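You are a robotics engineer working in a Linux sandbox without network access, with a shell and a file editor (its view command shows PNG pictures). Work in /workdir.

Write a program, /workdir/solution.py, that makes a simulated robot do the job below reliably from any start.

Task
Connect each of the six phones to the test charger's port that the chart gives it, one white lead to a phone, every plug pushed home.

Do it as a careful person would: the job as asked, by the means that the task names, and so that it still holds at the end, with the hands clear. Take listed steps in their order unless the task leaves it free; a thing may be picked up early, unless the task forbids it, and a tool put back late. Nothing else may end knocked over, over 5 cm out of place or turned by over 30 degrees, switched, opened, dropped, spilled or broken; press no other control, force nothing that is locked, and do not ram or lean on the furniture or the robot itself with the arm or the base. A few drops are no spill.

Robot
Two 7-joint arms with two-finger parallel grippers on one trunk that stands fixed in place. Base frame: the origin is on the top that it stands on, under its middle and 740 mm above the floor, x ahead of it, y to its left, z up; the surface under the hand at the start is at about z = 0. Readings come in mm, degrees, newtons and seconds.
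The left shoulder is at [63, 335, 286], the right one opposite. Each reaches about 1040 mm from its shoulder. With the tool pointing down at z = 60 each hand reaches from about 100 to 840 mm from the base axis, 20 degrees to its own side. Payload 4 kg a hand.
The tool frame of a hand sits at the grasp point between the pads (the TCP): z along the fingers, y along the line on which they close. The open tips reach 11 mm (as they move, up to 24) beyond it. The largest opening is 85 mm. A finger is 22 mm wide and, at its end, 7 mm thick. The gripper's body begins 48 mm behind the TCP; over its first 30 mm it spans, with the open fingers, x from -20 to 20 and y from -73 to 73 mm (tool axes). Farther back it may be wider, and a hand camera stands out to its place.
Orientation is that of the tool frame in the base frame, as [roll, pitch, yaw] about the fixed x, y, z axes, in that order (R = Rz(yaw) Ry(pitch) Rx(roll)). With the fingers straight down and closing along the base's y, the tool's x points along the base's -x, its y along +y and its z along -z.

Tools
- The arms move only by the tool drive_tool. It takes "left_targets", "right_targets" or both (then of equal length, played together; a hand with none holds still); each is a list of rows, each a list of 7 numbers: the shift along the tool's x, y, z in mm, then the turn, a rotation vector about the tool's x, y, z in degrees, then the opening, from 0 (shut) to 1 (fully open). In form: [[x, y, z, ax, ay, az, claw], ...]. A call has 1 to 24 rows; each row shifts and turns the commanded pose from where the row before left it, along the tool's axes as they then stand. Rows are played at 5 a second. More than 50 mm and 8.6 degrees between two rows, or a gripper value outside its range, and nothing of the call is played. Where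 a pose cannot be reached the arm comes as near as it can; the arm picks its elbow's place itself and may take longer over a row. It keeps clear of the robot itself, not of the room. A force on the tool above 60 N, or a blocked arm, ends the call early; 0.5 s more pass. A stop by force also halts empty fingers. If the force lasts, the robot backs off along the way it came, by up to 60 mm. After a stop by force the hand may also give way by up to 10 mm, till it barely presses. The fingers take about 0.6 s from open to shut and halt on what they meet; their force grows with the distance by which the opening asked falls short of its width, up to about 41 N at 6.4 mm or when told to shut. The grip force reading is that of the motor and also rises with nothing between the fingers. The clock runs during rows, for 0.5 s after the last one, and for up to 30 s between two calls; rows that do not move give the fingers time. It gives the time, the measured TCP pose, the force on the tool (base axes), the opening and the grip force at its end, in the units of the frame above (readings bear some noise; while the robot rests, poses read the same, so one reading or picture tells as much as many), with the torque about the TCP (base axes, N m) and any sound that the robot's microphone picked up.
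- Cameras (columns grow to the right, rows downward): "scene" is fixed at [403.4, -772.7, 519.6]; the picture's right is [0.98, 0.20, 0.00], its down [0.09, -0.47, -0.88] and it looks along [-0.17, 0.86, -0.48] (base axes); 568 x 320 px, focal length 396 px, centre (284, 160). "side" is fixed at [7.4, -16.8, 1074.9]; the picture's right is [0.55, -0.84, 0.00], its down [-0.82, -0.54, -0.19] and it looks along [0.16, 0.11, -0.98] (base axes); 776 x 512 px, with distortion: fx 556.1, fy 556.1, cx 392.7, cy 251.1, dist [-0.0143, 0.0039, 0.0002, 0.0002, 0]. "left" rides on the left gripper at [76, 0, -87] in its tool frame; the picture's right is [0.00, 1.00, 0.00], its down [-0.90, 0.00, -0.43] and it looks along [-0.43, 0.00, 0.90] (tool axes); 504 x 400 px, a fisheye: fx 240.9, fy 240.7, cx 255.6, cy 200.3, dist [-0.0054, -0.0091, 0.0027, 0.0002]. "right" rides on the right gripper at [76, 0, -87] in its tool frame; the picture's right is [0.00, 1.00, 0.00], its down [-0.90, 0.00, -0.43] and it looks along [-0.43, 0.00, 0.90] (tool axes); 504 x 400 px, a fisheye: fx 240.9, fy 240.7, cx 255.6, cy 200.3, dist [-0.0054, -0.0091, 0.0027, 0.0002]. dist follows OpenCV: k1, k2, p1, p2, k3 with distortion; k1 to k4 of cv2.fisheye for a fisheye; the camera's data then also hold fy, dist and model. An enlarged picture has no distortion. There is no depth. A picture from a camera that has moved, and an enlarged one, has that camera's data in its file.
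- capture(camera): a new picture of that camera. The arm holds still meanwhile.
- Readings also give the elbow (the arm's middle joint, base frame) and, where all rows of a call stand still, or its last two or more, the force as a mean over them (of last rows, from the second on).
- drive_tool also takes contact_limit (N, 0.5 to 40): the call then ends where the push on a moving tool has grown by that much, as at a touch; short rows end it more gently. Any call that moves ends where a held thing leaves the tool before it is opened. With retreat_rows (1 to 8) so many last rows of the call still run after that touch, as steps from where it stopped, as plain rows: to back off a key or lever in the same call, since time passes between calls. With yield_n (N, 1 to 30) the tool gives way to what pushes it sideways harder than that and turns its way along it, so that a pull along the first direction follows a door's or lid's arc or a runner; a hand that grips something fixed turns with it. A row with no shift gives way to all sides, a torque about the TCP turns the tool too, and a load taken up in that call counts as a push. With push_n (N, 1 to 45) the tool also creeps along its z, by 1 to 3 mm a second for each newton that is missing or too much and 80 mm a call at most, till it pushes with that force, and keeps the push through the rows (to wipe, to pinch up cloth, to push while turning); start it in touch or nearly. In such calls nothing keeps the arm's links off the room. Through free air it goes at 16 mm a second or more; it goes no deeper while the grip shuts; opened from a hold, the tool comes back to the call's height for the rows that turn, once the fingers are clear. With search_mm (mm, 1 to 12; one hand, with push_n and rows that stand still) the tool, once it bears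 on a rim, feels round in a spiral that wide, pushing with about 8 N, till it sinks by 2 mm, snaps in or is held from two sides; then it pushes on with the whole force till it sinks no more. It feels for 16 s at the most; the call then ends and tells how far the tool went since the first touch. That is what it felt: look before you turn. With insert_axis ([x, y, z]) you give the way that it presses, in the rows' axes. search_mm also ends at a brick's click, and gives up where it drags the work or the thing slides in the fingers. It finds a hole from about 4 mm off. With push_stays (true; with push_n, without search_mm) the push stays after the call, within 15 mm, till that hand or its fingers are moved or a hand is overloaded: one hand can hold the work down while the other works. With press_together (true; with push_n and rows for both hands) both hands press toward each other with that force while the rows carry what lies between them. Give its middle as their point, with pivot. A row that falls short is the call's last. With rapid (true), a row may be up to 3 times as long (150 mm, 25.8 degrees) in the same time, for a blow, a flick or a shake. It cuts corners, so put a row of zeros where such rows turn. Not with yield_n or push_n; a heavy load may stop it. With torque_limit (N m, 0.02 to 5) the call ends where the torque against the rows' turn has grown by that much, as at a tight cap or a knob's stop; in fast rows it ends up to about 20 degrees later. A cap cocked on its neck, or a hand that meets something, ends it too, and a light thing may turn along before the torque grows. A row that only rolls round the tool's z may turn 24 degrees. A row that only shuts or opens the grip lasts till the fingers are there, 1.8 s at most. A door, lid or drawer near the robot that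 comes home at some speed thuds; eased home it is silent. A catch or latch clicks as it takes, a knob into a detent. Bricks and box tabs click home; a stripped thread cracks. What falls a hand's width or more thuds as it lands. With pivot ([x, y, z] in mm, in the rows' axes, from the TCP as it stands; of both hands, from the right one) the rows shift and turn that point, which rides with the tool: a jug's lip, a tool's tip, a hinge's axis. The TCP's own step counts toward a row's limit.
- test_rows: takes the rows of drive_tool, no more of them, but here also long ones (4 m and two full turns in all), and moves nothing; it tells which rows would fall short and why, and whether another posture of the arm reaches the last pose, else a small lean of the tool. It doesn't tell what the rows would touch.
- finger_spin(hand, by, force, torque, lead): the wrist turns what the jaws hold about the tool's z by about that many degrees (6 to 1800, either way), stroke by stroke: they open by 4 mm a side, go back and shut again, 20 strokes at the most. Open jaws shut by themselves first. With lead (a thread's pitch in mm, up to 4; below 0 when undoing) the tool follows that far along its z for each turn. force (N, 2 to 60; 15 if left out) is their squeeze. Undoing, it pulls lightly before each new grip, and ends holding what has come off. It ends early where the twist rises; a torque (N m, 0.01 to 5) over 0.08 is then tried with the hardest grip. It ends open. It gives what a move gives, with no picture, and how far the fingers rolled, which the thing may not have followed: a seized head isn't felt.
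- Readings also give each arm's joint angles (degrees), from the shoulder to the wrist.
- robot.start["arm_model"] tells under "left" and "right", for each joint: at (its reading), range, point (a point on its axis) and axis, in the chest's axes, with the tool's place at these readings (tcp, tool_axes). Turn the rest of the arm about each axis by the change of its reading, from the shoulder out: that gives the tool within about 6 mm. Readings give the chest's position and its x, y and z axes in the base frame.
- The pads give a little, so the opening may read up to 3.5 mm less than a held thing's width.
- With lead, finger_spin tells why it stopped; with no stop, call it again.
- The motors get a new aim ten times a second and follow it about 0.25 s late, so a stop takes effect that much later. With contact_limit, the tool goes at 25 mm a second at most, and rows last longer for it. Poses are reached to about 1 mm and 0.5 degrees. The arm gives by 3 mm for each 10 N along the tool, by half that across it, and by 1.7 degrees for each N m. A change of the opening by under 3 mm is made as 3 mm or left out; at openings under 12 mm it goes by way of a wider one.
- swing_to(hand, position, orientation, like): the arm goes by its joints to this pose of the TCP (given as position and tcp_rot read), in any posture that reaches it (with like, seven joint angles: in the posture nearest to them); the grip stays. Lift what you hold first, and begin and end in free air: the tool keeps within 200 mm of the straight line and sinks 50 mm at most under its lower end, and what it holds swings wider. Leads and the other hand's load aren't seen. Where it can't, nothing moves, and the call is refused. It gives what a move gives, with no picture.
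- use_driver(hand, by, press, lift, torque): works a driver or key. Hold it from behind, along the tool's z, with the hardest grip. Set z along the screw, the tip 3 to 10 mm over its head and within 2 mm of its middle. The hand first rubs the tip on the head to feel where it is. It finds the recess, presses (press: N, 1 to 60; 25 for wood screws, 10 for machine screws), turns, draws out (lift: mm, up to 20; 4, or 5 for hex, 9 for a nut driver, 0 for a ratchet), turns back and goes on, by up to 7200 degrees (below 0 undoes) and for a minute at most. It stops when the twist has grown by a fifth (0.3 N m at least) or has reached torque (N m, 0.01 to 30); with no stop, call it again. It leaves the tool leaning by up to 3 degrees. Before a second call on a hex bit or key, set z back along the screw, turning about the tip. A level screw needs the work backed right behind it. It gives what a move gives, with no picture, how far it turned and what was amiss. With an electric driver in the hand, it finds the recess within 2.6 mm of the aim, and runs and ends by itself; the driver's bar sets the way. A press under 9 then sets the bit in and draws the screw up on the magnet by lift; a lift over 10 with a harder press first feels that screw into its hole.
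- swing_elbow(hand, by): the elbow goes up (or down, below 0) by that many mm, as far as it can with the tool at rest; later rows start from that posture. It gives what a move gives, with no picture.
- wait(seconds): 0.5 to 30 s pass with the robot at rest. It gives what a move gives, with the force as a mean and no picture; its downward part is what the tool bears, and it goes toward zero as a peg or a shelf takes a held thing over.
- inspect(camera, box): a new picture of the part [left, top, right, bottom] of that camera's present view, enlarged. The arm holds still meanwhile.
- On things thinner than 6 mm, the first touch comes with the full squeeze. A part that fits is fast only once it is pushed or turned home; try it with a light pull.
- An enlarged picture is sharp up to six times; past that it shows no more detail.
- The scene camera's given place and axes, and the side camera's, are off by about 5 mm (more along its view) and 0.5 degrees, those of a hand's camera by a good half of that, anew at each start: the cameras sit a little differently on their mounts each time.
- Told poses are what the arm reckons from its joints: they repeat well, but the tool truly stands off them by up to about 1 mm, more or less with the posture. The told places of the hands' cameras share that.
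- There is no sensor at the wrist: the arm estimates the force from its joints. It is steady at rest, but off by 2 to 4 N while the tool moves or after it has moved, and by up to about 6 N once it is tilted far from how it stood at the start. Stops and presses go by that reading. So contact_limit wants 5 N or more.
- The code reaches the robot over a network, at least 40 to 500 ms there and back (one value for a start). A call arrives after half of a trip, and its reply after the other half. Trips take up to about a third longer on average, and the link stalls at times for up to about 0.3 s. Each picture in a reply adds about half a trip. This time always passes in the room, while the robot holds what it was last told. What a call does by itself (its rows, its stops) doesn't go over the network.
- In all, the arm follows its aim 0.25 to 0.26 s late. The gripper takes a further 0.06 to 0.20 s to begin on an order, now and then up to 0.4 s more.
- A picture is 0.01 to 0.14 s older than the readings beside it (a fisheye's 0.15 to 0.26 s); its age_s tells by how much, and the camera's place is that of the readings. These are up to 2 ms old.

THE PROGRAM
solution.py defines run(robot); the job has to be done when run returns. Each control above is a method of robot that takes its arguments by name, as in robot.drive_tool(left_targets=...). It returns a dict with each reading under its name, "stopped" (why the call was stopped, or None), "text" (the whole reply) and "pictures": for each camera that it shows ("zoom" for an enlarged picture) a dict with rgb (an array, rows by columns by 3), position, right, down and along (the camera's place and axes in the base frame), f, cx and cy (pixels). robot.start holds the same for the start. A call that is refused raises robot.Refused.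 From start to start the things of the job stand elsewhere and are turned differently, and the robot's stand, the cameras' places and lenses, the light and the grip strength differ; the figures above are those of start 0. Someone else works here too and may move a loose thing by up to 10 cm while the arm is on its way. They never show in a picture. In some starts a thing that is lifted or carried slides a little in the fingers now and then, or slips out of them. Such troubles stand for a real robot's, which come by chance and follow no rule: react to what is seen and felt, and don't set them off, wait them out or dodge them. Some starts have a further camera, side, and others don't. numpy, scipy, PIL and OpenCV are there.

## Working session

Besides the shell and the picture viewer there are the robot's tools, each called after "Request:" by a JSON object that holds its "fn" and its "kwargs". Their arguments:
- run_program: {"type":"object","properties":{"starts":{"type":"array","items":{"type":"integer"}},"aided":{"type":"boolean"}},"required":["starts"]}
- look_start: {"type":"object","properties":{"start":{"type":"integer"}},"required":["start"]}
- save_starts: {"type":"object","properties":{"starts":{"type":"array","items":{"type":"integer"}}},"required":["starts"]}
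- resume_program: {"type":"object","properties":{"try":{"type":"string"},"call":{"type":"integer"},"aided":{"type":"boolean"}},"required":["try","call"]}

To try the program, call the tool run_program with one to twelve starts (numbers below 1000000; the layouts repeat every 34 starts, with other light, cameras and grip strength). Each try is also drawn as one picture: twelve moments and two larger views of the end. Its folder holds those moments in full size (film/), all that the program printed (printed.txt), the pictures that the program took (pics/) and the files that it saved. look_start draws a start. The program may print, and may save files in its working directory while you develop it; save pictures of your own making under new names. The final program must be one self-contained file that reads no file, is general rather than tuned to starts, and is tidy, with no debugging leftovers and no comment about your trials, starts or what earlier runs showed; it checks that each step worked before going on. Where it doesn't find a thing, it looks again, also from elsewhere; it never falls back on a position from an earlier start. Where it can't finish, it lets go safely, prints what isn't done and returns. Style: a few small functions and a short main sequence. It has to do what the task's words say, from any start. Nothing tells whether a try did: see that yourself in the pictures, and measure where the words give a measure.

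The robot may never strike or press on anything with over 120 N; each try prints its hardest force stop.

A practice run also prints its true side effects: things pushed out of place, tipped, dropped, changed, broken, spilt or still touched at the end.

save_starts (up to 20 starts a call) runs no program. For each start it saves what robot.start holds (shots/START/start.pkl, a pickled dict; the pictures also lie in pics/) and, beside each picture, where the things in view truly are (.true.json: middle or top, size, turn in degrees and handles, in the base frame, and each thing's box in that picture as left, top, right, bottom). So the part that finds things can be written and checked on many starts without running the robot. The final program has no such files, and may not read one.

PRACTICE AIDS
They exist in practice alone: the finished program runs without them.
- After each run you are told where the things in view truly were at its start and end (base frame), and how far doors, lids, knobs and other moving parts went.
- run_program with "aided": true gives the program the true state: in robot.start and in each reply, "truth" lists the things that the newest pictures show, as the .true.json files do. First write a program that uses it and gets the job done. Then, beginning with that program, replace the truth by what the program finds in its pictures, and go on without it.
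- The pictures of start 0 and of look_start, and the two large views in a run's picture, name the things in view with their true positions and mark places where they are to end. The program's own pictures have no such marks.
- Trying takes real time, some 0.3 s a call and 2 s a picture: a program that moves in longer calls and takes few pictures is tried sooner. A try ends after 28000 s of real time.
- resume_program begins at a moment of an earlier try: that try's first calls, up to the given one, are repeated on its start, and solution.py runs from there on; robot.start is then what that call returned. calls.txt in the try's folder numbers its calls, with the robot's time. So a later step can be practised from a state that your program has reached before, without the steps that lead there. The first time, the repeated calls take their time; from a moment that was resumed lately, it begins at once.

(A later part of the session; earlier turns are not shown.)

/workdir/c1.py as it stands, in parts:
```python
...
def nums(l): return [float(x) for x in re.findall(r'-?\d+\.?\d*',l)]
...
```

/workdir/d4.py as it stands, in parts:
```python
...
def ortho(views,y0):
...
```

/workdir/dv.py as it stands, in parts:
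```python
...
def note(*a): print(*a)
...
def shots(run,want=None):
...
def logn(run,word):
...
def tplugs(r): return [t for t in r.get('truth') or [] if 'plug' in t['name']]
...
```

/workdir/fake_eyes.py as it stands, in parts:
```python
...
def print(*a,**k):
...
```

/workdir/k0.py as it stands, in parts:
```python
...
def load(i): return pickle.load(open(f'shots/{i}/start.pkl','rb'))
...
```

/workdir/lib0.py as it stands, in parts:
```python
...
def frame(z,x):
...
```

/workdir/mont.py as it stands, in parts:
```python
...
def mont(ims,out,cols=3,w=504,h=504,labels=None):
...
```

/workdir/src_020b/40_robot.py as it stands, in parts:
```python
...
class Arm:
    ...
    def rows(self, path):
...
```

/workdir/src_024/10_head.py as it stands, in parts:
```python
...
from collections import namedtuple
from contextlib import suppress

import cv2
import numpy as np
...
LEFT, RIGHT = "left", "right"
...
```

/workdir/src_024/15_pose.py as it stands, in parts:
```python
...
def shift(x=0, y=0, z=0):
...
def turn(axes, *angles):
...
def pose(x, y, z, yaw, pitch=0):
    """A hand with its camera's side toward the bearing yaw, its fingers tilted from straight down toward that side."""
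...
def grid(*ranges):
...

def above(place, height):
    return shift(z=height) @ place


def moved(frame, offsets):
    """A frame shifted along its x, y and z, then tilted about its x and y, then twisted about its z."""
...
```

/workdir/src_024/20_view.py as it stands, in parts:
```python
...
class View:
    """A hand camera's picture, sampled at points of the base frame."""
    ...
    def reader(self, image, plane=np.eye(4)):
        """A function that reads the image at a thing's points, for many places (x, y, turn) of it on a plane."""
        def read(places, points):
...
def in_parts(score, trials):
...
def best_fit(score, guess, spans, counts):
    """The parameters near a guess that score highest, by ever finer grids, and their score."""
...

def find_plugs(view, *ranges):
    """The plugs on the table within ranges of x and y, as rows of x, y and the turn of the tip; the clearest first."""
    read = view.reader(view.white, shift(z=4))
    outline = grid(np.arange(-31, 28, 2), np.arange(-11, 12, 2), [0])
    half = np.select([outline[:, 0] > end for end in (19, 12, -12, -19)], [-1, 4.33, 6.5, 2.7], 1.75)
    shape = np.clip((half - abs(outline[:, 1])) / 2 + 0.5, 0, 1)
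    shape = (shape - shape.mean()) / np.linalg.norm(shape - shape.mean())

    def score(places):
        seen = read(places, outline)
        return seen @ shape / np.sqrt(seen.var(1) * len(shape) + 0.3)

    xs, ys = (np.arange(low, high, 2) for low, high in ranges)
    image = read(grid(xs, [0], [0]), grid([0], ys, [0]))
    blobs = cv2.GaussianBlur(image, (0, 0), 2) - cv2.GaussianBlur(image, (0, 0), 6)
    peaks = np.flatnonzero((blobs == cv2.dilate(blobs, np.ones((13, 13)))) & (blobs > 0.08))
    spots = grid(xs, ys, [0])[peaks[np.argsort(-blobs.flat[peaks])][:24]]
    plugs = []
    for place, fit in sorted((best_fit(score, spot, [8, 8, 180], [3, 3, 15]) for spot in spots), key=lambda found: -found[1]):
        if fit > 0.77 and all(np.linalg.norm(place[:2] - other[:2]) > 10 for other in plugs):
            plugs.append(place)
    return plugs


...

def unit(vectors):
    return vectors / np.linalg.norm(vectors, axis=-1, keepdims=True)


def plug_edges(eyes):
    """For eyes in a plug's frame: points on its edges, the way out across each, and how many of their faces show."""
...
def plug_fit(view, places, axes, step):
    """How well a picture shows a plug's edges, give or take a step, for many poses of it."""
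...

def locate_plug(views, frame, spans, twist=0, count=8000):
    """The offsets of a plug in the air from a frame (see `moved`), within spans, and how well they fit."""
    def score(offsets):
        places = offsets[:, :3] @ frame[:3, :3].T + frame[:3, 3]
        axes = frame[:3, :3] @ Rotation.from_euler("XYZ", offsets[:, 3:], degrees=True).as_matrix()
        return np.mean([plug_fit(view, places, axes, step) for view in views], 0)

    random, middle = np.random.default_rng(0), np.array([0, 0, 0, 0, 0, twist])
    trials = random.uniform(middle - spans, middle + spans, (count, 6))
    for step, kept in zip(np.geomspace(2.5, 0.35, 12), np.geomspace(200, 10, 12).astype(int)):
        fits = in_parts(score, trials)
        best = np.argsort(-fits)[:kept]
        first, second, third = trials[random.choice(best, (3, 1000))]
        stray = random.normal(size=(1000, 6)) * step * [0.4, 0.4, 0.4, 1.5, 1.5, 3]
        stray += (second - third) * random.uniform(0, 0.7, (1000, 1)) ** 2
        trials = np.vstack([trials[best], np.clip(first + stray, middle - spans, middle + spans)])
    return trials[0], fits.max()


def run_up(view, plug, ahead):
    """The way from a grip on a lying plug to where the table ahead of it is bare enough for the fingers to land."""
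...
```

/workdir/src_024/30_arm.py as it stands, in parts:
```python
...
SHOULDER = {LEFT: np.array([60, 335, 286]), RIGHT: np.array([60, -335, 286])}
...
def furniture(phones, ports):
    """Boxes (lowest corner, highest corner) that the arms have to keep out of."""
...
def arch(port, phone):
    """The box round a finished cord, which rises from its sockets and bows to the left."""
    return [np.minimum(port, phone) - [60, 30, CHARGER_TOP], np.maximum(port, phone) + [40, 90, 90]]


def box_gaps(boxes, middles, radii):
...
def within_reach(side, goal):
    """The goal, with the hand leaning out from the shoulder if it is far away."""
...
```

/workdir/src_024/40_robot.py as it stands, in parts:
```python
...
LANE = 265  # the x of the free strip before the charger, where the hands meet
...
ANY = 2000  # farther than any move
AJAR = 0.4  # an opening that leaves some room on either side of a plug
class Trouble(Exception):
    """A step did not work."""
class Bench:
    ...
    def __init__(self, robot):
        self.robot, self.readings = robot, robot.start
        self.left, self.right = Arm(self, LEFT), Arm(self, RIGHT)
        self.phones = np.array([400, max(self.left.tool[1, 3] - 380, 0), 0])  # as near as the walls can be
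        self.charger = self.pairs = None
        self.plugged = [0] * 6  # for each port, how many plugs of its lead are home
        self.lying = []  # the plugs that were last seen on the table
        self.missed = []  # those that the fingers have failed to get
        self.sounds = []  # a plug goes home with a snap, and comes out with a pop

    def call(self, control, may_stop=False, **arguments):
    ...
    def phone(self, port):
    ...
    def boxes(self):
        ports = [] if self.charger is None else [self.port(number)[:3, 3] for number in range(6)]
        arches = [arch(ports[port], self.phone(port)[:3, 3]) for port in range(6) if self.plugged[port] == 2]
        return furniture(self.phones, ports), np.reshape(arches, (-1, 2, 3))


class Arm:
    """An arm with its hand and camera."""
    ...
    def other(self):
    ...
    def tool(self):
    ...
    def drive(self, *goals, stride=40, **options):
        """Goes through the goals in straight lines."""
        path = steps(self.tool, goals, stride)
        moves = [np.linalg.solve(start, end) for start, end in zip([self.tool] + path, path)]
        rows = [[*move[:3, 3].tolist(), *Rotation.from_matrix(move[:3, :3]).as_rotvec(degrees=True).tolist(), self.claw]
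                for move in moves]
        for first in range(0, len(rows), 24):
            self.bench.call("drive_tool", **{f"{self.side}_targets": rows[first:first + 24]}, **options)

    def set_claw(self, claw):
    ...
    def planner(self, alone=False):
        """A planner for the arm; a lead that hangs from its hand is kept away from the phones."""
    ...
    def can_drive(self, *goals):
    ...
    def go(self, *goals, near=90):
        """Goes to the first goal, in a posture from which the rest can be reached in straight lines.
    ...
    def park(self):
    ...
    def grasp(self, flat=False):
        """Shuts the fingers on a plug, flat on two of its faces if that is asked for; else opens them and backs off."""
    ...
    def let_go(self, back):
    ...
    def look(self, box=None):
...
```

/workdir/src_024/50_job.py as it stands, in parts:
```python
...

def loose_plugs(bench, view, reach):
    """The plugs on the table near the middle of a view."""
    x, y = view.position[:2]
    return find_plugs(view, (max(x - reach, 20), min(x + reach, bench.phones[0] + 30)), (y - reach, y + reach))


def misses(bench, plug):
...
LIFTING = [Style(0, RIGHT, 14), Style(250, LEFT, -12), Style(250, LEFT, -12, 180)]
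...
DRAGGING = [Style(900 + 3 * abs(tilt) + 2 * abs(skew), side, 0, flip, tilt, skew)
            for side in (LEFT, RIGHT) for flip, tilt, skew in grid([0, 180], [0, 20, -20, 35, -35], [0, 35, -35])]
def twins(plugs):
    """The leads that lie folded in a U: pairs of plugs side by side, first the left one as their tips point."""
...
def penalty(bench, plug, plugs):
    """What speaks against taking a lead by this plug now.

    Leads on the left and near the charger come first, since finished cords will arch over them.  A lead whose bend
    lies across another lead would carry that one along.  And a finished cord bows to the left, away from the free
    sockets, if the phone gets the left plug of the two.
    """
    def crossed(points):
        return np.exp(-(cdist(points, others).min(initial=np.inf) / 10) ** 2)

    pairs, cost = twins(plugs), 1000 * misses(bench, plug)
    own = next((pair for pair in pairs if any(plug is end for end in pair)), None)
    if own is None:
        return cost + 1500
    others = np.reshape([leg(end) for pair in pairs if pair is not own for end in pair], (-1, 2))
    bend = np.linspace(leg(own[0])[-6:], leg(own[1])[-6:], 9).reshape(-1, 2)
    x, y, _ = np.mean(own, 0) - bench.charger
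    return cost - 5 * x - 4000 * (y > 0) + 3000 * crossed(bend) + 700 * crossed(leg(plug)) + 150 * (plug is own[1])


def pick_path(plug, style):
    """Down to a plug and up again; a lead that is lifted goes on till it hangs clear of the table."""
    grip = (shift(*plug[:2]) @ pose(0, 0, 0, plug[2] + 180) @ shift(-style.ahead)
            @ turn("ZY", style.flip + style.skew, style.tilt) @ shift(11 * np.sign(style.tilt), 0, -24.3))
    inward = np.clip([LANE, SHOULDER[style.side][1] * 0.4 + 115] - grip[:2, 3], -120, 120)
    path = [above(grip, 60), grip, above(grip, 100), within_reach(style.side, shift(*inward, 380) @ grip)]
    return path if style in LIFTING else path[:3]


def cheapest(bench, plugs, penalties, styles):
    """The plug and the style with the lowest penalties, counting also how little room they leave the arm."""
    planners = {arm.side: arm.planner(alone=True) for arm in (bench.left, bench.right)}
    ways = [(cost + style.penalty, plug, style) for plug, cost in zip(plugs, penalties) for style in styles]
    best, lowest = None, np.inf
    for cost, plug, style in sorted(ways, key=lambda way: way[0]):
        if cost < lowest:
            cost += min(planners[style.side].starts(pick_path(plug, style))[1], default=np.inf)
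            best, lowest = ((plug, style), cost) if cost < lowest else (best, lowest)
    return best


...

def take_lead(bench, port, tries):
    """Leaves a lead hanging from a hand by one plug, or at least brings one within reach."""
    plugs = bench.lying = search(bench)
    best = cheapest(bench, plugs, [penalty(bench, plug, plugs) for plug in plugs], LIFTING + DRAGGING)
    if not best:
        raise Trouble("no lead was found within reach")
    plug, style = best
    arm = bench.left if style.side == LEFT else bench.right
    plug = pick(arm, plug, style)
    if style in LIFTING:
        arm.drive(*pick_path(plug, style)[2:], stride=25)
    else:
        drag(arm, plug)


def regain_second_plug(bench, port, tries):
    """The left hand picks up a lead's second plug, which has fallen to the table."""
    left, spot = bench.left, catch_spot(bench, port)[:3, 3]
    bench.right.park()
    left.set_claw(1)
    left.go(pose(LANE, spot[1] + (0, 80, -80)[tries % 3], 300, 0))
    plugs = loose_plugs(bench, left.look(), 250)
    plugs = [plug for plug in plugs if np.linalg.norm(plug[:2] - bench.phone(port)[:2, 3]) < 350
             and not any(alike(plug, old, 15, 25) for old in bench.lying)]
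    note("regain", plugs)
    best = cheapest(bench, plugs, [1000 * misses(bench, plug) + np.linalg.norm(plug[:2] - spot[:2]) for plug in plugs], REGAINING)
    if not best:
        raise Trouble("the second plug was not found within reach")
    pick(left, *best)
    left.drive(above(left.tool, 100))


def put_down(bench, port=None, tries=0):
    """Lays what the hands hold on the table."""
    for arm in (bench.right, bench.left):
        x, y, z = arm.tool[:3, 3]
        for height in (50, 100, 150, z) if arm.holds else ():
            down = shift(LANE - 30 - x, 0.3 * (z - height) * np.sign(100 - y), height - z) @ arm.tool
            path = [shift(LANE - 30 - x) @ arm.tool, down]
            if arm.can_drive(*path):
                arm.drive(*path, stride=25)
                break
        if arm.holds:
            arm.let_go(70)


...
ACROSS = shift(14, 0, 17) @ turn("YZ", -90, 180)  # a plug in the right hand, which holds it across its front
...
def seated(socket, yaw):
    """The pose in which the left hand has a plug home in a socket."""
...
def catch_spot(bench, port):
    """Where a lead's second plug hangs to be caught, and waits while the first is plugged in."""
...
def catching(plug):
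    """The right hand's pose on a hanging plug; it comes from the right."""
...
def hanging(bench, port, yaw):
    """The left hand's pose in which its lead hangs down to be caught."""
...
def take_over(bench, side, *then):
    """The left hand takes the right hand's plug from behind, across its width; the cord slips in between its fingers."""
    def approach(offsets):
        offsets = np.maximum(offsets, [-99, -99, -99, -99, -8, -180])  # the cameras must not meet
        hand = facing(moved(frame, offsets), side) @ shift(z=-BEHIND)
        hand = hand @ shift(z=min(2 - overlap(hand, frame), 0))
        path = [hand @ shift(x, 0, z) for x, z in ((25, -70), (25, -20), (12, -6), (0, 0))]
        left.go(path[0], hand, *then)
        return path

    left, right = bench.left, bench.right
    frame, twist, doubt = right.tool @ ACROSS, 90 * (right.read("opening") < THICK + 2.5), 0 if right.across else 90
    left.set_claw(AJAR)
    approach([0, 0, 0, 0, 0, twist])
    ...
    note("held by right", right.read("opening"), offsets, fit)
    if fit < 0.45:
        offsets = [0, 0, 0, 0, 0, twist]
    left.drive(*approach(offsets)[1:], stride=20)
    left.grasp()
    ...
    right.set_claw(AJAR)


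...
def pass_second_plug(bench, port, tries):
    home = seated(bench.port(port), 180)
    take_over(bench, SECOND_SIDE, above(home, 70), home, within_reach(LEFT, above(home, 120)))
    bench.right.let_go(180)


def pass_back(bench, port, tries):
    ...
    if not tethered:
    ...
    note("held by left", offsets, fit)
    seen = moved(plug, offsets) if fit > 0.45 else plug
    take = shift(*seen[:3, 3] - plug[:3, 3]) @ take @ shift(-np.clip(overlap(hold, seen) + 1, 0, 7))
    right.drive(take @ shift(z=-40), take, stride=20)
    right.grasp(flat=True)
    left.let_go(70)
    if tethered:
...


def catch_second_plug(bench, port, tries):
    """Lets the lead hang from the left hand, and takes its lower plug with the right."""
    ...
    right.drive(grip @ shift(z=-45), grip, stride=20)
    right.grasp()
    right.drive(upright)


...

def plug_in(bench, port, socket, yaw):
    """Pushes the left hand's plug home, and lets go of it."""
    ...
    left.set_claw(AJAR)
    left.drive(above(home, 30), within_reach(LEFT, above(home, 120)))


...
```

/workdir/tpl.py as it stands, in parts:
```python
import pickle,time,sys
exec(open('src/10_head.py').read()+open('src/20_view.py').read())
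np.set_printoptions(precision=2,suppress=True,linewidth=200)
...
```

```bash
cd /workdir && cat > f8.py <<'E'
exec(open('c1.py').read().split("if __name__")[0])
D=[]
for tag in sys.argv[1:]:
  for run in sorted(glob.glob(f'runs/{tag}_start*')):
    run=run[5:];L=logn(run,'held by right');S=logn(run,'--- ')
    V={v.r['n']:v for v in shots(run,[n+k for n,_ in L for k in(-1,0)])}
    for n,l in L:
        if n not in V: continue
        v=V[n];x=nums(l);frame=v.T[RIGHT]@ACROSS;P=tplugs(v.r)+tplugs(V[n-1].r)
        t=min(P,key=lambda t:np.linalg.norm(t['centre']-frame[:3,3])) if P else None
        if t is None or np.linalg.norm(t['centre']-frame[:3,3])>20: continue
        first='first' in [s for m,s in S if m<n][-1]
        D.append(dict(run=run,n=n,first=first,op=x[2],fit=np.array(x[3:9]),score=x[9],frame=frame,true=(np.linalg.inv(frame)@[*t['centre'],1])[:3],t=t,pics=[(w.picture,np.block([[w.axes,w.position[:,None]],[np.zeros((1,3)),1]])) for w in(V[n-1],v)]))
pickle.dump(D,open('v/heldr.pkl','wb'))
for first in(1,0):
    B=[d for d in D if d['first']==first];T=np.array([d['true'] for d in B]);F=np.array([d['fit'][:3] for d in B])
    print(first,len(B),'true',T.mean(0),T.std(0),'err',(F-T).mean(0),(F-T).std(0))
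    for d in B:
        if abs(d['fit'][:3]-d['true']).max()>3.5 or abs(d['true']).max()>4.5: print('  ',d['run'],d['n'],d['op'],d['fit'],d['score'],d['true'].round(1),d['t'].get('tilt'))
E
python3 f8.py 024 021
```

```text
1 117 true [-3.   -0.01  0.92] [1.85 0.47 1.48] err [0.7  0.26 0.36] [1.48 0.48 2.22]
   024_start12 114 12.9 [ -8.8   -0.28   4.     1.1  -15.7    0.  ] 0.66 [-5.8  0.5  1.7] 31
   024_start12 380 13.3 [ -8.3   -0.47   3.5    1.04 -16.1    0.  ] 0.65 [-6.1 -0.4  1.2] 30
   024_start13 369 13.1 [-3.2  -0.61 -2.3   0.09 -2.6   0.  ] 0.58 [-5.8 -0.2  0.3] 31
   024_start13 489 7.6 [-0.23  0.5  -4.9  -0.84 -3.9  90.  ] 0.6 [-0.4 -0.8  0.2] 30
   024_start19 28 12.8 [-4.4   0.32  5.9  -0.7   1.31  0.  ] 0.68 [-3.9 -0.   1.2] 31
   024_start19 48 7.7 [-0.12 -0.08  2.   -0.56 -0.53 90.  ] 0.63 [-0.   0.1 -2. ] 29
   024_start2 494 7.6 [-0.06  0.22 -8.1   2.   -0.54 90.  ] 0.62 [-0.3  0.8 -8.1] 30
   024_start21 531 13.1 [-3.4   0.75  3.2  -0.91 -0.81  0.  ] 0.6 [-4.5  0.9  1.3] 30
   024_start22 373 13.2 [-1.36 -0.06 -1.4   0.54 -5.6   0.  ] 0.71 [-4.7 -0.   0.8] 30
   024_start23 113 12.9 [-4.2   0.51 -0.1  -0.7  -2.3   0.  ] 0.74 [-6.   0.   1.4] 31
   024_start23 214 12.9 [-1.48  0.79 -0.68 -0.06  0.42  0.  ] 0.71 [-4.6  0.1  1.3] 34
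   024_start23 383 13.3 [-3.5   0.26  1.14 -0.42  1.26  0.  ] 0.76 [-4.7 -0.2  2.8] 34
   024_start7 241 12.8 [ -7.2    0.38   4.2   -1.23 -15.1    0.  ] 0.61 [-3.8 -0.4  0.3] 30
   024_start7 308 12.8 [-4.7   0.25  3.2  -1.24  4.    0.  ] 0.67 [-4.6 -0.4 -0.2] 33
   024_start7 409 12.8 [-4.2   0.29  3.7  -0.95  2.1   0.  ] 0.68 [-3.9 -0.4  0. ] 33
   024_start9 110 13.1 [-7.9   0.65  5.6   0.02  1.2   0.  ] 0.71 [-6.4  0.2  2.1] 30
   024_start9 478 13.1 [-3.4   0.53  0.24 -1.16 -2.5   0.  ] 0.74 [-4.8  0.3  1. ] 30
   021_start11 552 13.2 [-3.9   0.41  0.6  -0.95 -2.    0.  ] 0.62 [-4.7 -0.8  0.1] 30
   021_start13 197 12.9 [-0.88  0.52 -1.9  -0.09 -2.7   0.  ] 0.65 [-3.2 -0.3  1.8] 30
   021_start13 359 7.6 [-1.5  -0.15  5.1   1.8  -1.11 90.  ] 0.67 [-0.9 -0.5  0.1] 29
   021_start18 255 13.2 [-2.4  -0.33 -0.19  0.65 -4.5   0.  ] 0.65 [-4.8 -0.6  1.5] 30
   021_start2 349 13.1 [-5.4   0.91  5.2  -0.74  0.36  0.  ] 0.7 [-3.9  0.9  1.2] 30
   021_start25 285 7.8 [ 0.63  0.38 -4.9   0.16 -4.2  90.  ] 0.56 [ 0.1 -0.  -0.7] 30
   021_start7 231 12.8 [-4.8   0.55  4.2  -0.63  2.8   0.  ] 0.67 [-3.7 -0.3  0.5] 33
   021_start9 179 13.1 [-4.7   0.47  1.18 -0.37 -2.5   0.  ] 0.74 [-5.7 -0.1  2.1] 30
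0 111 true [ 1.54  0.03 -0.7 ] [1.65 0.76 1.05] err [-0.3   0.14  0.3 ] [0.59 0.8  1.03]
   024_start12 500 7.6 [ 4.2   0.53  2.5  -1.4  -4.6  90.  ] 0.69 [4.7 0.3 0.1] 3
   024_start19 83 7.7 [ 1.9   0.18  3.9  -2.    1.7  90.  ] 0.7 [ 1.8 -0.3 -0.8] 1
   024_start2 275 7.6 [ 5.1  -0.27 -0.05  0.7   0.17 89.7 ] 0.7 [ 6.   0.6 -0.1] 0
   024_start22 492 7.6 [ 5.5  -0.25 -1.9   0.36  0.18 90.  ] 0.68 [ 5.7 -0.  -2.1] 1
   024_start24 452 7.7 [ 5.5   0.3  -0.58 -1.    0.33 90.  ] 0.74 [ 5.4 -0.1  0. ] 1
   021_start12 61 7.6 [ 2.9   0.46  3.3  -2.    0.85 90.  ] 0.69 [ 2.4 -0.  -0.3] 0
   021_start7 155 13.1 [ 0.58 -0.27 -4.3  -2.    6.1   0.  ] 0.79 [ 2.6 -0.8 -4.8] 7
```

```bash
cd /workdir && cat > f9.py <<'E'
exec(open('dv.py').read())
from multiprocessing import Pool
D=pickle.load(open('v/heldr.pkl','rb'))
def lp(views, frame, spans, twist, prior, centre, count=8000):
    def score(offsets):
        places = offsets[:, :3] @ frame[:3, :3].T + frame[:3, 3]
        axes = frame[:3, :3] @ Rotation.from_euler("XYZ", offsets[:, 3:], degrees=True).as_matrix()
        return np.mean([plug_fit(view, places, axes, step) for view in views], 0)-np.abs((offsets-centre)*prior).sum(1)
    random, middle = np.random.default_rng(0), np.array([0, 0, 0, 0, 0, twist])
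    trials = random.uniform(middle - spans, middle + spans, (count, 6))
    for step, kept in zip(np.geomspace(2.5, 0.35, 12), np.geomspace(200, 10, 12).astype(int)):
        fits = in_parts(score, trials)
        best = np.argsort(-fits)[:kept]
        first, second, third = trials[random.choice(best, (3, 1000))]
        stray = random.normal(size=(1000, 6)) * step * [0.4, 0.4, 0.4, 1.5, 1.5, 3]
        stray += (second - third) * random.uniform(0, 0.7, (1000, 1)) ** 2
        trials = np.vstack([trials[best], np.clip(first + stray, middle - spans, middle + spans)])
    return np.r_[trials[0], fits.max()]
PR=[np.array([.005,0,.01,0,.002,0]),np.array([.008,0,.02,0,.004,0])]
def one(d):
    V=[View(*p) for p in d['pics']];tw=90*(d['op']<10.5);doubt=0 if(-1.1<d['op']-13<.7 or -1.1<d['op']-8<.1) else 90
    return [lp(V,d['frame'],np.array((11,1.5,12,2,40,doubt)),tw,p,np.array([-3.5 if d['first'] and d['op']>10 else 0,0,0,0,0,0])) for p in PR]
if __name__=='__main__':
    B=[d for d in D if d['first'] or abs(d['fit'][:3]-d['true']).max()>2 or abs(d['true']).max()>4 or abs(d['fit'][4])>8]
    with Pool(2) as P: O=np.array(P.map(one,B))
    T=np.array([d['true'] for d in B]);f=np.array([d['first'] for d in B])
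    for k in range(len(PR)):
        for m in(f,~f): E=(O[:,k,:3]-T)[m];print(k,m.sum(),E.mean(0),E.std(0),abs(E).max(0),'tilt',O[m,k,4].std(),'min fit',O[m,k,6].min())
    for d,o in zip(B,O):
        if abs(o[:,:3]-d['true']).max()>3.3 or abs(o[:,4]).max()>8: print(d['run'],d['n'],d['first'],d['op'],d['true'].round(1),d['t'].get('tilt'),*(x[[0,2,4]].round(1) for x in (d['fit'],*o)))
E
export OMP_NUM_THREADS=1 OPENBLAS_NUM_THREADS=1; time python3 f9.py
```

```text
0 117 [ 1.21  0.19 -0.35] [1.02 0.4  1.5 ] [3.33 1.06 3.44] tilt 1.5378112863064277 min fit 0.5166460471328971
0 24 [-0.21  0.68  0.35] [0.74 0.93 0.92] [1.89 2.76 2.52] tilt 5.628929385153534 min fit 0.609241677469147
1 117 [ 1.33  0.18 -0.69] [1.   0.42 1.13] [3.35 1.53 3.27] tilt 1.1997755531483074 min fit 0.4849481592715443
1 24 [-0.23  0.67  0.35] [0.73 0.92 0.77] [1.89 2.75 2.08] tilt 5.5645878163291975 min fit 0.5510095416578992
024_start10 435 True 13.3 [-4.1  0.4  2.1] 30 [-0.6 -0.8 -3.8] [-0.8 -0.4 -2.9] [-1.5 -0.2 -1.1]
024_start10 541 True 13.3 [-3.7  0.5  2.1] 30 [-0.4 -0.  -2.4] [-0.5  0.  -2.8] [-0.4  0.2 -2.2]
024_start12 415 False 13.3 [ 3.6  0.3 -0.7] 8 [ 1.8  0.1 -8.7] [ 1.7  0.  -8.8] [ 1.8  0.  -8.1]
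024_start13 564 False 7.6 [ 4.3  0.1 -1.3] 10 [  3.9  -2.1 -10.1] [  3.9  -2.2 -10.1] [ 3.9  0.  -9.6]
024_start7 308 True 12.8 [-4.6 -0.4 -0.2] 33 [-4.7  3.2  4. ] [-4.6  3.3  3.2] [-2.7  0.3  0.4]
021_start0 745 False 7.7 [-2.2  0.5  1.1] 24 [ -2.9   2.4 -23.8] [ -2.5   1.  -23.6] [ -2.5   0.6 -24.1]
real	1m41.545s
user	3m15.906s
sys	0m0.923s
```

```bash
cd /workdir && python3 - <<'E'
def sub(p,*pairs):
    s=open(p).read()
    for old,new in zip(pairs[::2],pairs[1::2]):
        assert s.count(old)==1,(p,s.count(old),old)
        s=s.replace(old,new)
    open(p,'w').write(s)
open('ed.py','w').write('''def sub(p,*pairs):
    s=open(p).read()
    for old,new in zip(pairs[::2],pairs[1::2]):
        assert s.count(old)==1,(p,s.count(old),old)
        s=s.replace(old,new)
    open(p,'w').write(s)
def func(p,name,new):
    """replace a top-level def (to the next blank-blank line)"""
    s=open(p).read();a=s.index('\\ndef '+name+'(')+1;b=s.find('\\n\\n\\n',a);b=len(s)-1 if b<0 else b
    open(p,'w').write(s[:a]+new.strip('\\n')+s[b:])
''')
exec(open('ed.py').read())
V,J,B,A='src/20_view.py','src/50_job.py','src/40_robot.py','src/30_arm.py'
sub('src/10_head.py','from contextlib import suppress\n','from contextlib import suppress\nfrom itertools import combinations\n')
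func(V,'find_plugs','''
def pattern(first, last, half_width):
    """Points round a white thing that lies on the table along x, and the brightness expected at them."""
    points = grid(np.arange(first, last + 1, 2), np.arange(-11, 12, 2), [0])
    shape = np.clip((half_width(points[:, 0]) - abs(points[:, 1])) / 2 + 0.5, 0, 1)
    return points, unit(shape - shape.mean())


PLUG = pattern(-31, 27, lambda x: np.select([x > end for end in (19, 12, -12, -19)], [-1, 4.33, 6.5, 2.7], 1.75))
CORD = pattern(-15, 15, lambda x: 1.75)


def find_lying(view, thing, *ranges):
    """Plugs or pieces of cord on the table within ranges of x and y, as rows of x, y and turn; the clearest first."""
    read, (points, shape) = view.reader(view.white, shift(z=4)), thing

    def score(places):
        seen = read(places, points)
        return seen @ shape / np.sqrt(seen.var(1) * len(shape) + 0.3)

    xs, ys = (np.arange(low, high, 2) for low, high in ranges)
    image = read(grid(xs, [0], [0]), grid([0], ys, [0]))
    blobs = cv2.GaussianBlur(image, (0, 0), 2) - cv2.GaussianBlur(image, (0, 0), 6)
    peaks = np.flatnonzero((blobs == cv2.dilate(blobs, np.ones((7, 7)))) & (blobs > 0.06))
    spots = grid(xs, ys, [90])[peaks[np.argsort(-blobs.flat[peaks])][:80]]
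    spans, found = [8, 8, 180 if thing is PLUG else 85], []
    for place, fit in sorted((best_fit(score, spot, spans, [3, 3, 15]) for spot in spots), key=lambda best: -best[1]):
        if fit > 0.77 and all(np.linalg.norm(place[:2] - other[:2]) > 10 for other in found):
            found.append(place)
    return found
''')
s=open(V).read()
u='''def unit(vectors):
    return vectors / np.linalg.norm(vectors, axis=-1, keepdims=True)


'''
s=s.replace(u,'');open(V,'w').write(s)
sub('src/15_pose.py','def above(',u+'def above(')
sub(V,'''def locate_plug(views, frame, spans, twist=0, count=8000):
    """The offsets of a plug in the air from a frame (see `moved`), within spans, and how well they fit."""
''','''def locate_plug(views, frame, spans, twist=0, count=8000, held=True):
    """The offsets of a plug in the air from a frame (see `moved`), within spans, and how well they fit."""
''','''        return np.mean([plug_fit(view, places, axes, step) for view in views], 0)
''','''        slip = abs(offsets) @ [0, 0, 0.02, 0, 0.004, 0]  # a held plug has most likely stayed as it was taken
        return np.mean([plug_fit(view, places, axes, step) for view in views], 0) - held * slip
''')
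E
cat > g1.py <<'E'
exec(open('dv.py').read())
exec(open('d4.py').read().split("if __name__")[0].split('\n',1)[1])
def lying(v,thing,ph):
    x,y=v.position[:2];return find_lying(v,thing,(max(x-300,20),min(x+300,ph[0]+30)),(y-300,y+300))
def alike(plug, other, distance, angle): return np.linalg.norm(plug[:2] - other[:2]) < distance and abs((plug[2] - other[2] + 180) % 360 - 180) < angle
fs=[];labs=[]
for a in sys.argv[2:]:
    s,n=a.split(':');n=int(n);run=f'{sys.argv[1]}_start{s}';ph=pickle.load(open(f'runs/{run}/state.pkl','rb'))['phones'];y0=ph[1]
    V=shots(run,lambda r:r['name']=='capture' and n-40<=r['n']<=n)[-6:];t=time.time()
    im=np.ascontiguousarray(ortho(V[:3],y0)[...,::-1]);seen=[lying(v,CORD,ph) for v in V]
    good=[c for A,B in combinations(seen,2) for c in A if any(alike(c,o,15,20) for o in B)]
    P=[p for v in V for p in lying(v,PLUG,ph)]
    for L,col,r in((sum(seen,[]),(0,0,255),1),(good,(0,255,0),2),(P,(255,0,255),3)):
        for c in L: cv2.circle(im,(int((y0+480-c[1])/1.5),int((520-c[0])/1.5)),r,col,-1)
    print(a,[len(x) for x in seen],len(good),len(P),time.time()-t)
    cv2.imwrite(f'v/o{len(fs)}.png',im);fs.append(f'v/o{len(fs)}.png');labs.append(a)
mont(fs,'v/m.png',2,800,464,labs)
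E
grep -E "plugs 5" runs/024_start19/log.txt | head -2; python3 g1.py 024 2:574 7:588 19:527 13:465
```

```text
549  1289 plugs 5 ([396.0 -218.0 138.0] [391.0 -237.0 133.0])
591  1434 plugs 5 ([389.0 -233.0 133.0])
2:574 [12, 0, 0, 17, 1, 26] 13 0 59.65542721748352
7:588 [6, 15, 6, 0, 15, 0] 20 1 43.32434344291687
19:527 [8, 7, 3, 8, 10, 0] 10 2 40.09532833099365
13:465 [11, 14, 0, 20, 0, 31] 38 3 44.30310583114624
```

View /workdir/v/m.png

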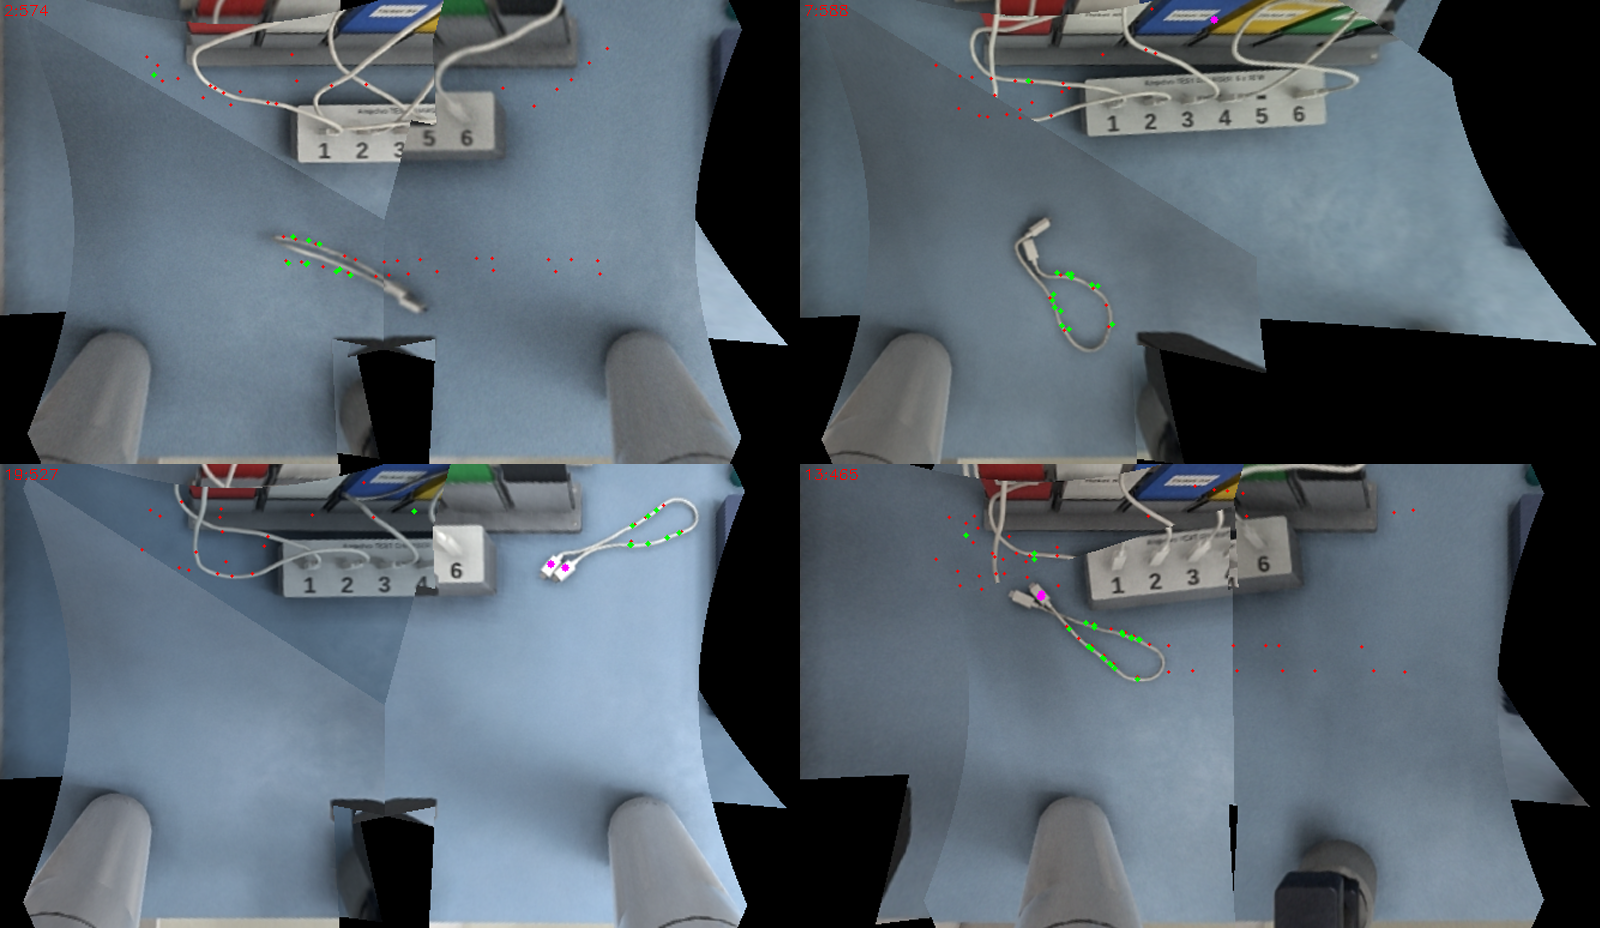

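```bash
cd /workdir && python3 - <<'E'
exec(open('ed.py').read())
V,J,B,A='src/20_view.py','src/50_job.py','src/40_robot.py','src/30_arm.py'
sub(V,'np.ones((7, 7)))) & (blobs > 0.06))','np.ones((13, 13)))) & (blobs > 0.06))','[:80]]','[:36]]')
func(J,'loose_plugs','''
def lying(bench, view, reach, thing=PLUG):
    """The plugs, or the pieces of cord, on the table near the middle of a view."""
    x, y = view.position[:2]
    return find_lying(view, thing, (max(x - reach, 20), min(x + reach, bench.phones[0] + 30)), (y - reach, y + reach))
''')
func(J,'search','''
def looks(bench):
    """Views of the table, one after another; the first three show nearly all of it."""
    left, right, y = bench.left, bench.right, bench.phones[1]
    for arm, spot in [(left, pose(280, y + 190, 260, 0)), (right, pose(230, min(y + 190, 260), 220, 90)),
                      (right, pose(230, y - 190, 220, -90)), (right, pose(260, min(y, 200), 260, 0)),
                      (right, pose(330, -150, 260, -90, 10)), (left, pose(300, y + 130, 260, -90, -25))]:
        arm.other.park()
        arm.go(spot)
        arm.set_claw(1)
        yield arm.look()
''')
sub(J,'''    pairs, cost = twins(plugs), 1000 * misses(bench, plug)
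    own = next((pair for pair in pairs if any(plug is end for end in pair)), None)
    if own is None:
        return cost + 1500
''','''    pairs = twins(plugs)
    own = next((pair for pair in pairs if any(plug is end for end in pair)), [plug])
    x, y, _ = np.mean(own, 0) - bench.charger
    cost = 1500 * misses(bench, plug) - 5 * x - 4000 * (y > 0)
    if len(own) == 1:
        return cost + 700
''','''    x, y, _ = np.mean(own, 0) - bench.charger
    return cost - 5 * x - 4000 * (y > 0) + 3000''','''    return cost + 3000''')
func(J,'pick_path','''
def pick_path(plug, style):
    """Down to a plug and up the same way; a lead that is lifted goes on till it hangs clear of the table."""
    grip = (shift(*plug[:2]) @ pose(0, 0, 0, plug[2] + 180) @ shift(-style.ahead)
            @ turn("ZY", style.flip + style.skew, style.tilt) @ shift(11 * np.sign(style.tilt), 0, -24.3))
    inward = np.clip([LANE, SHOULDER[style.side][1] * 0.4 + 115] - grip[:2, 3], -120, 120)
    top = within_reach(style.side, shift(*inward, 380) @ grip) if style in LIFTING else above(grip, 140)
    return [top, above(grip, 100), grip, above(grip, 100), top]
''')
func(J,'pick','''
def reach(arm, place, style, thing=PLUG):
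    """Sets the open fingers round a thing on the table, and returns where it lies.

    The fingers land where the table is bare, and slide up to it.
    """
    arm.bench.missed.append(place)
    path = pick_path(place, style)
    arm.other.park()
    arm.set_claw(AJAR)
    arm.go(*path)
    arm.drive(path[1], above(path[2], 60))
    view = arm.look()
    near = [other for other in lying(arm.bench, view, 150, thing) if alike(other, place, 15 if thing is PLUG else 25, 25)]
    note("pick", place, near, tuple(style), *([run_up(view, near[0], style.ahead)] if near else []))
    if not near:
        arm.drive(*path[3:])
        raise Trouble("it no longer lies there")
    landing = grip = pick_path(near[0], style)[2]
    if style in LIFTING:
        arm.claw, landing = 0.26, shift(*run_up(view, near[0], style.ahead)) @ grip
    arm.drive(above(landing, 15))
    arm.drive(landing, grip, stride=8)
    return near[0]


def pick(arm, plug, style):
    """Takes a plug from the table, and lifts its lead, or else drags it to where it can be lifted."""
    plug = reach(arm, plug, style)
    arm.grasp(flat=True)
    arm.grip = np.linalg.solve(pick_path(plug, style)[2], shift(*plug[:2], 4) @ turn("ZYZ", plug[2], 90, 180))
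    arm.bench.missed.pop()
    if style in DRAGGING:
        return drag(arm, plug, 50)
    arm.drive(*pick_path(plug, style)[3:], stride=25)
''')
func(J,'drag','''
def drag(arm, place, least):
    """Pulls what the fingers hold over the table, by some length at least, to where it can be lifted; and lets go."""
    ways = [way for way in grid(range(-150, 151, 50), range(-150, 151, 50), [0])
            if np.linalg.norm(way) >= least and place[0] + way[0] < arm.bench.charger[0] - 70
            and arm.can_drive(shift(*way) @ arm.tool, above(shift(*way) @ arm.tool, 100))]
    best = cheapest(arm.bench, [place + way for way in ways], [np.linalg.norm(way) / 4 for way in ways], LIFTING)
    note("drag", best)
    if best:
        down = shift(*best[0] - place) @ arm.tool
        arm.drive(above(arm.tool, 8), above(down, 8), above(down, 1), stride=20)
    else:
        arm.bench.missed.append(place)
    arm.set_claw(AJAR)
    arm.drive(above(arm.tool, 100))


def spread(bench, views, plugs):
    """Pulls a lead aside by its cord, to part plugs that lie too close together to be seen or taken."""
    seen = [lying(bench, view, 300, CORD) for view in views]
    cords = [cord for first, second in combinations(seen, 2) for cord in first
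             if any(alike(cord, other, 15, 20) for other in second)]
    penalties = [1500 * misses(bench, cord) + 5 * sum(np.linalg.norm(cord[:2] - plug[:2]) for plug in plugs) for cord in cords]
    best = cheapest(bench, cords, penalties, DRAGGING)
    if not best:
        raise Trouble("no lead was found within reach")
    arm = bench.arms[best[1].side]
    cord = reach(arm, *best, CORD)
    arm.set_claw(0)
    note("closed on cord", arm.read("opening"))
    drag(arm, cord, 120)
''')
func(J,'take_lead','''
def take_lead(bench, port, tries):
    """Leaves a lead hanging from a hand by one plug, or at least lays one out better."""
    views, plugs, best = [], [], None
    for view in looks(bench):
        views.append(view)
        plugs += [new for new in lying(bench, view, 300) if not any(alike(new, old, 12, 25) for old in plugs)]
        if len(views) >= 3:
            best = cheapest(bench, plugs, [penalty(bench, plug, plugs) for plug in plugs], LIFTING + DRAGGING)
        if best and not misses(bench, best[0]):
            break
    note("plugs", len(views), [plug.round() for plug in plugs])
    bench.lying = plugs
    if not best or misses(bench, best[0]) and tries % 2 == 0:
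        return spread(bench, views, best[:1] if best else [])
    pick(bench.arms[best[1].side], *best)
''')
sub(J,'plugs = loose_plugs(bench, left.look(), 250)','plugs = lying(bench, left.look(), 250)',
'''    pick(left, *best)
    left.drive(above(left.tool, 100))
''','''    pick(left, *best)
''',
'''    right.grasp(flat=True)
    left.let_go(70)''','''    right.grasp()
    left.let_go(70)''',
'    if fit < 0.45:\n        offsets = [0, 0, 0, 0, 0, twist]','    if fit < 0.42:\n        offsets = [0, 0, 0, 0, 0, twist]',
'if fit > 0.45 else plug','if fit > 0.42 else plug')
func(J,'put_down','''
def put_down(bench, port=None, tries=0):
    """Lays what the hands hold on the table, drawing it out along the lane."""
    for arm in (bench.right, bench.left):
        if arm.holds:
            x, y, z = arm.tool[:3, 3]
            over = shift(LANE - 30 - x) @ arm.tool
            downs = [shift(0, slant * (z - height) * np.sign(100 - y), height - z) @ over
                     for height, slant in grid([50, 100, 150], [0.7, 0.3])]
            arm.drive(*next(([over, down] for down in downs if arm.can_drive(over, down)), []), stride=25)
            arm.let_go(70)
''')
func(J,'catch_second_plug','''
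def sight_hanging(bench, port, yaw):
    """Lets the lead hang from the left hand before the right one; returns how its lower plug lies off the catch spot."""
    left, right, spot = bench.left, bench.right, catch_spot(bench, port)
    home, grip = seated(bench.phone(port), 0), catching(spot)
    viewpoints = [grip @ shift(45, 60, -60), grip @ shift(10, 0, -55)]
    right.go(pose(LANE + 60, min(spot[1, 3], 160) - 200, 260, 90, 90), *viewpoints, grip, grip @ shift(z=-180), near=ANY)
    left.go(hanging(bench, port, yaw), shift(-60, 0, 60) @ home, above(home, 30), home)
    right.claw, views = 1, []
    for viewpoint, settling in zip(viewpoints, (4, 0.5)):
        right.drive(viewpoint)
        bench.call("wait", seconds=settling)
        views.append(right.look([156, 120, 356, 320]))
    offsets, fit = locate_plug(views, spot, (22, 35, 18, 15, 15, 90), count=20000, held=False)
    if fit < 0.6 or abs(offsets[3:5]).max() > 14:
        offsets, fit = locate_plug(views, spot, (35, 45, 40, 70, 70, 90), count=150000, held=False)
    note("hanging at", offsets, fit)
    if fit < 0.5:
        right.drive(right.tool @ shift(z=-60))
        raise Trouble("the hanging plug was not seen")
    return offsets


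def catch_second_plug(bench, port, tries):
    """The right hand takes the hanging plug across its thickness; the left hand untwists it for that."""
    right, spot, yaw = bench.right, catch_spot(bench, port), (0, 60, -60)[tries % 3]
    offsets = sight_hanging(bench, port, yaw)
    if abs(offsets[5]) > 35:
        offsets = sight_hanging(bench, port, np.clip((yaw + offsets[5] + 90) % 180 - 90, -70, 70))
    upright = catching(moved(spot, [*offsets[:3], 0, 0, 0]))
    grip = catching(moved(spot, [*offsets[:3], *np.clip(offsets[3:5], [-35, -45], [0, 45]), 0]))
    if not right.can_drive(grip @ shift(z=-45), grip, upright):
        grip = upright
    right.claw = AJAR
    right.drive(grip @ shift(z=-45), grip, stride=20)
    right.grasp()
    right.drive(upright)
''')
sub(J,'''def plug_in(bench, port, socket, yaw):''','''def withdraw(arm, home):
    """Takes the open hand up from a plug; if the cord catches on it, the hand slips out to one side and tries again."""
    for way in ((0, 0), (-40, -110), (-110, 0), (-40, 110)):
        aside = shift(*way) @ home
        arm.drive(above(arm.tool, home[2, 3] + 50 - arm.tool[2, 3]), above(aside, 50))
        if not arm.drive(within_reach(LEFT, shift(0, 0, CLEAR - home[2, 3]) @ aside), stride=3, contact_limit=6, may_stop=True):
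            return
        note("caught", arm.tool[:3, 3], arm.read("contact_force"))
    raise Trouble("the cord has caught on the left hand")


def plug_in(bench, port, socket, yaw):''','''    left.drive(above(home, 30), within_reach(LEFT, above(home, 120)))
''','''    withdraw(left, home)
''','''its socket

''','''its socket
CLEAR = 280  # a height of the hand at which its fingers are over the finished cords

''','''home, within_reach(LEFT, above(home, 120)))''','''home, within_reach(LEFT, above(home, 200)))''')
sub(B,'''        """Goes through the goals in straight lines."""''','''        """Goes through the goals in straight lines; returns whether it was stopped on the way."""''',
'''        for first in range(0, len(rows), 24):
            self.bench.call("drive_tool", **{f"{self.side}_targets": rows[first:first + 24]}, **options)
''','''        return any(self.bench.call("drive_tool", **{f"{self.side}_targets": rows[first:first + 24]}, **options)["stopped"]
                   for first in range(0, len(rows), 24))
''','''        self.left, self.right = Arm(self, LEFT), Arm(self, RIGHT)
''','''        self.left, self.right = Arm(self, LEFT), Arm(self, RIGHT)
        self.arms = {LEFT: self.left, RIGHT: self.right}
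''','''        return furniture(self.phones, ports), np.reshape(arches, (-1, 2, 3))''',
'''        plugs = [self.phone(port)[:3, 3] + [[-5, -8, 0], [5, 8, 45]] for port in range(6) if self.plugged[port] == 2]
        return np.array([*furniture(self.phones, ports), *plugs]), np.reshape(arches, (-1, 2, 3))''')
sub(J,'''    planners = {arm.side: arm.planner(alone=True) for arm in (bench.left, bench.right)}''','''    planners = {side: arm.planner(alone=True) for side, arm in bench.arms.items()}''')
E
cat fake_eyes.py; grep -n "pop\|text" runs/024_start9/calls.txt | head -3; python3 - <<'E'
import pickle
R=pickle.load(open('/workdir/runs/024_start9/rec.pkl','rb'))
print({str(r['stopped'])[:90] for r in R})
E
```

```text
camera_error=lambda v,t:(np.zeros(3),5)
find_phones=lambda v:(F.ph,2,None)
find_chart=lambda v,p:(1,None)
find_charger=lambda v,g,*a:(F.ch,2)
pair_up=lambda a,b:[1,0,3,2,5,4]
find_socket=lambda v,s,span:(s,1)
def find_plugs(view,*ranges):
    if not F.plugs: F.plugs=[np.array([235.,40,90]),np.array([277.,40,90])]
    return [p.copy() for p in F.plugs if all(lo<x<hi for x,(lo,hi) in zip(p,ranges))]
RND=np.random.default_rng(1)
def locate_plug(v,f,s,twist=0,count=0):
    if not MIX: return np.array([0,0,0,0,0,twist]),1
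    if count: return RND.uniform(-1,1,6)*[15,25,12,30,30,90],1
    return RND.uniform(-1,1,6)*[5,0,3,0,10,0]+[0,0,0,0,0,twist+(RND.choice([-32,32]) if s[5] else 0)],1
find_held=lambda v,t,d:shift(z=d[2,3])@turn('Y',RND.choice([-18,18]) if MIX and RND.random()<.1 else 0)
save_state=lambda *a:0
run_up=lambda v,p,a:np.zeros(3)
_print=print
def print(*a,**k):
    if not str(a[0]).startswith(('Port ','All twelve','Giving')) and 'askew' not in str(a[-1]): _print(*a,**k,flush=True)
{'None', 'stopped in row 1 (left hand): the force on the tool changed by as much as was asked; the c'}
```

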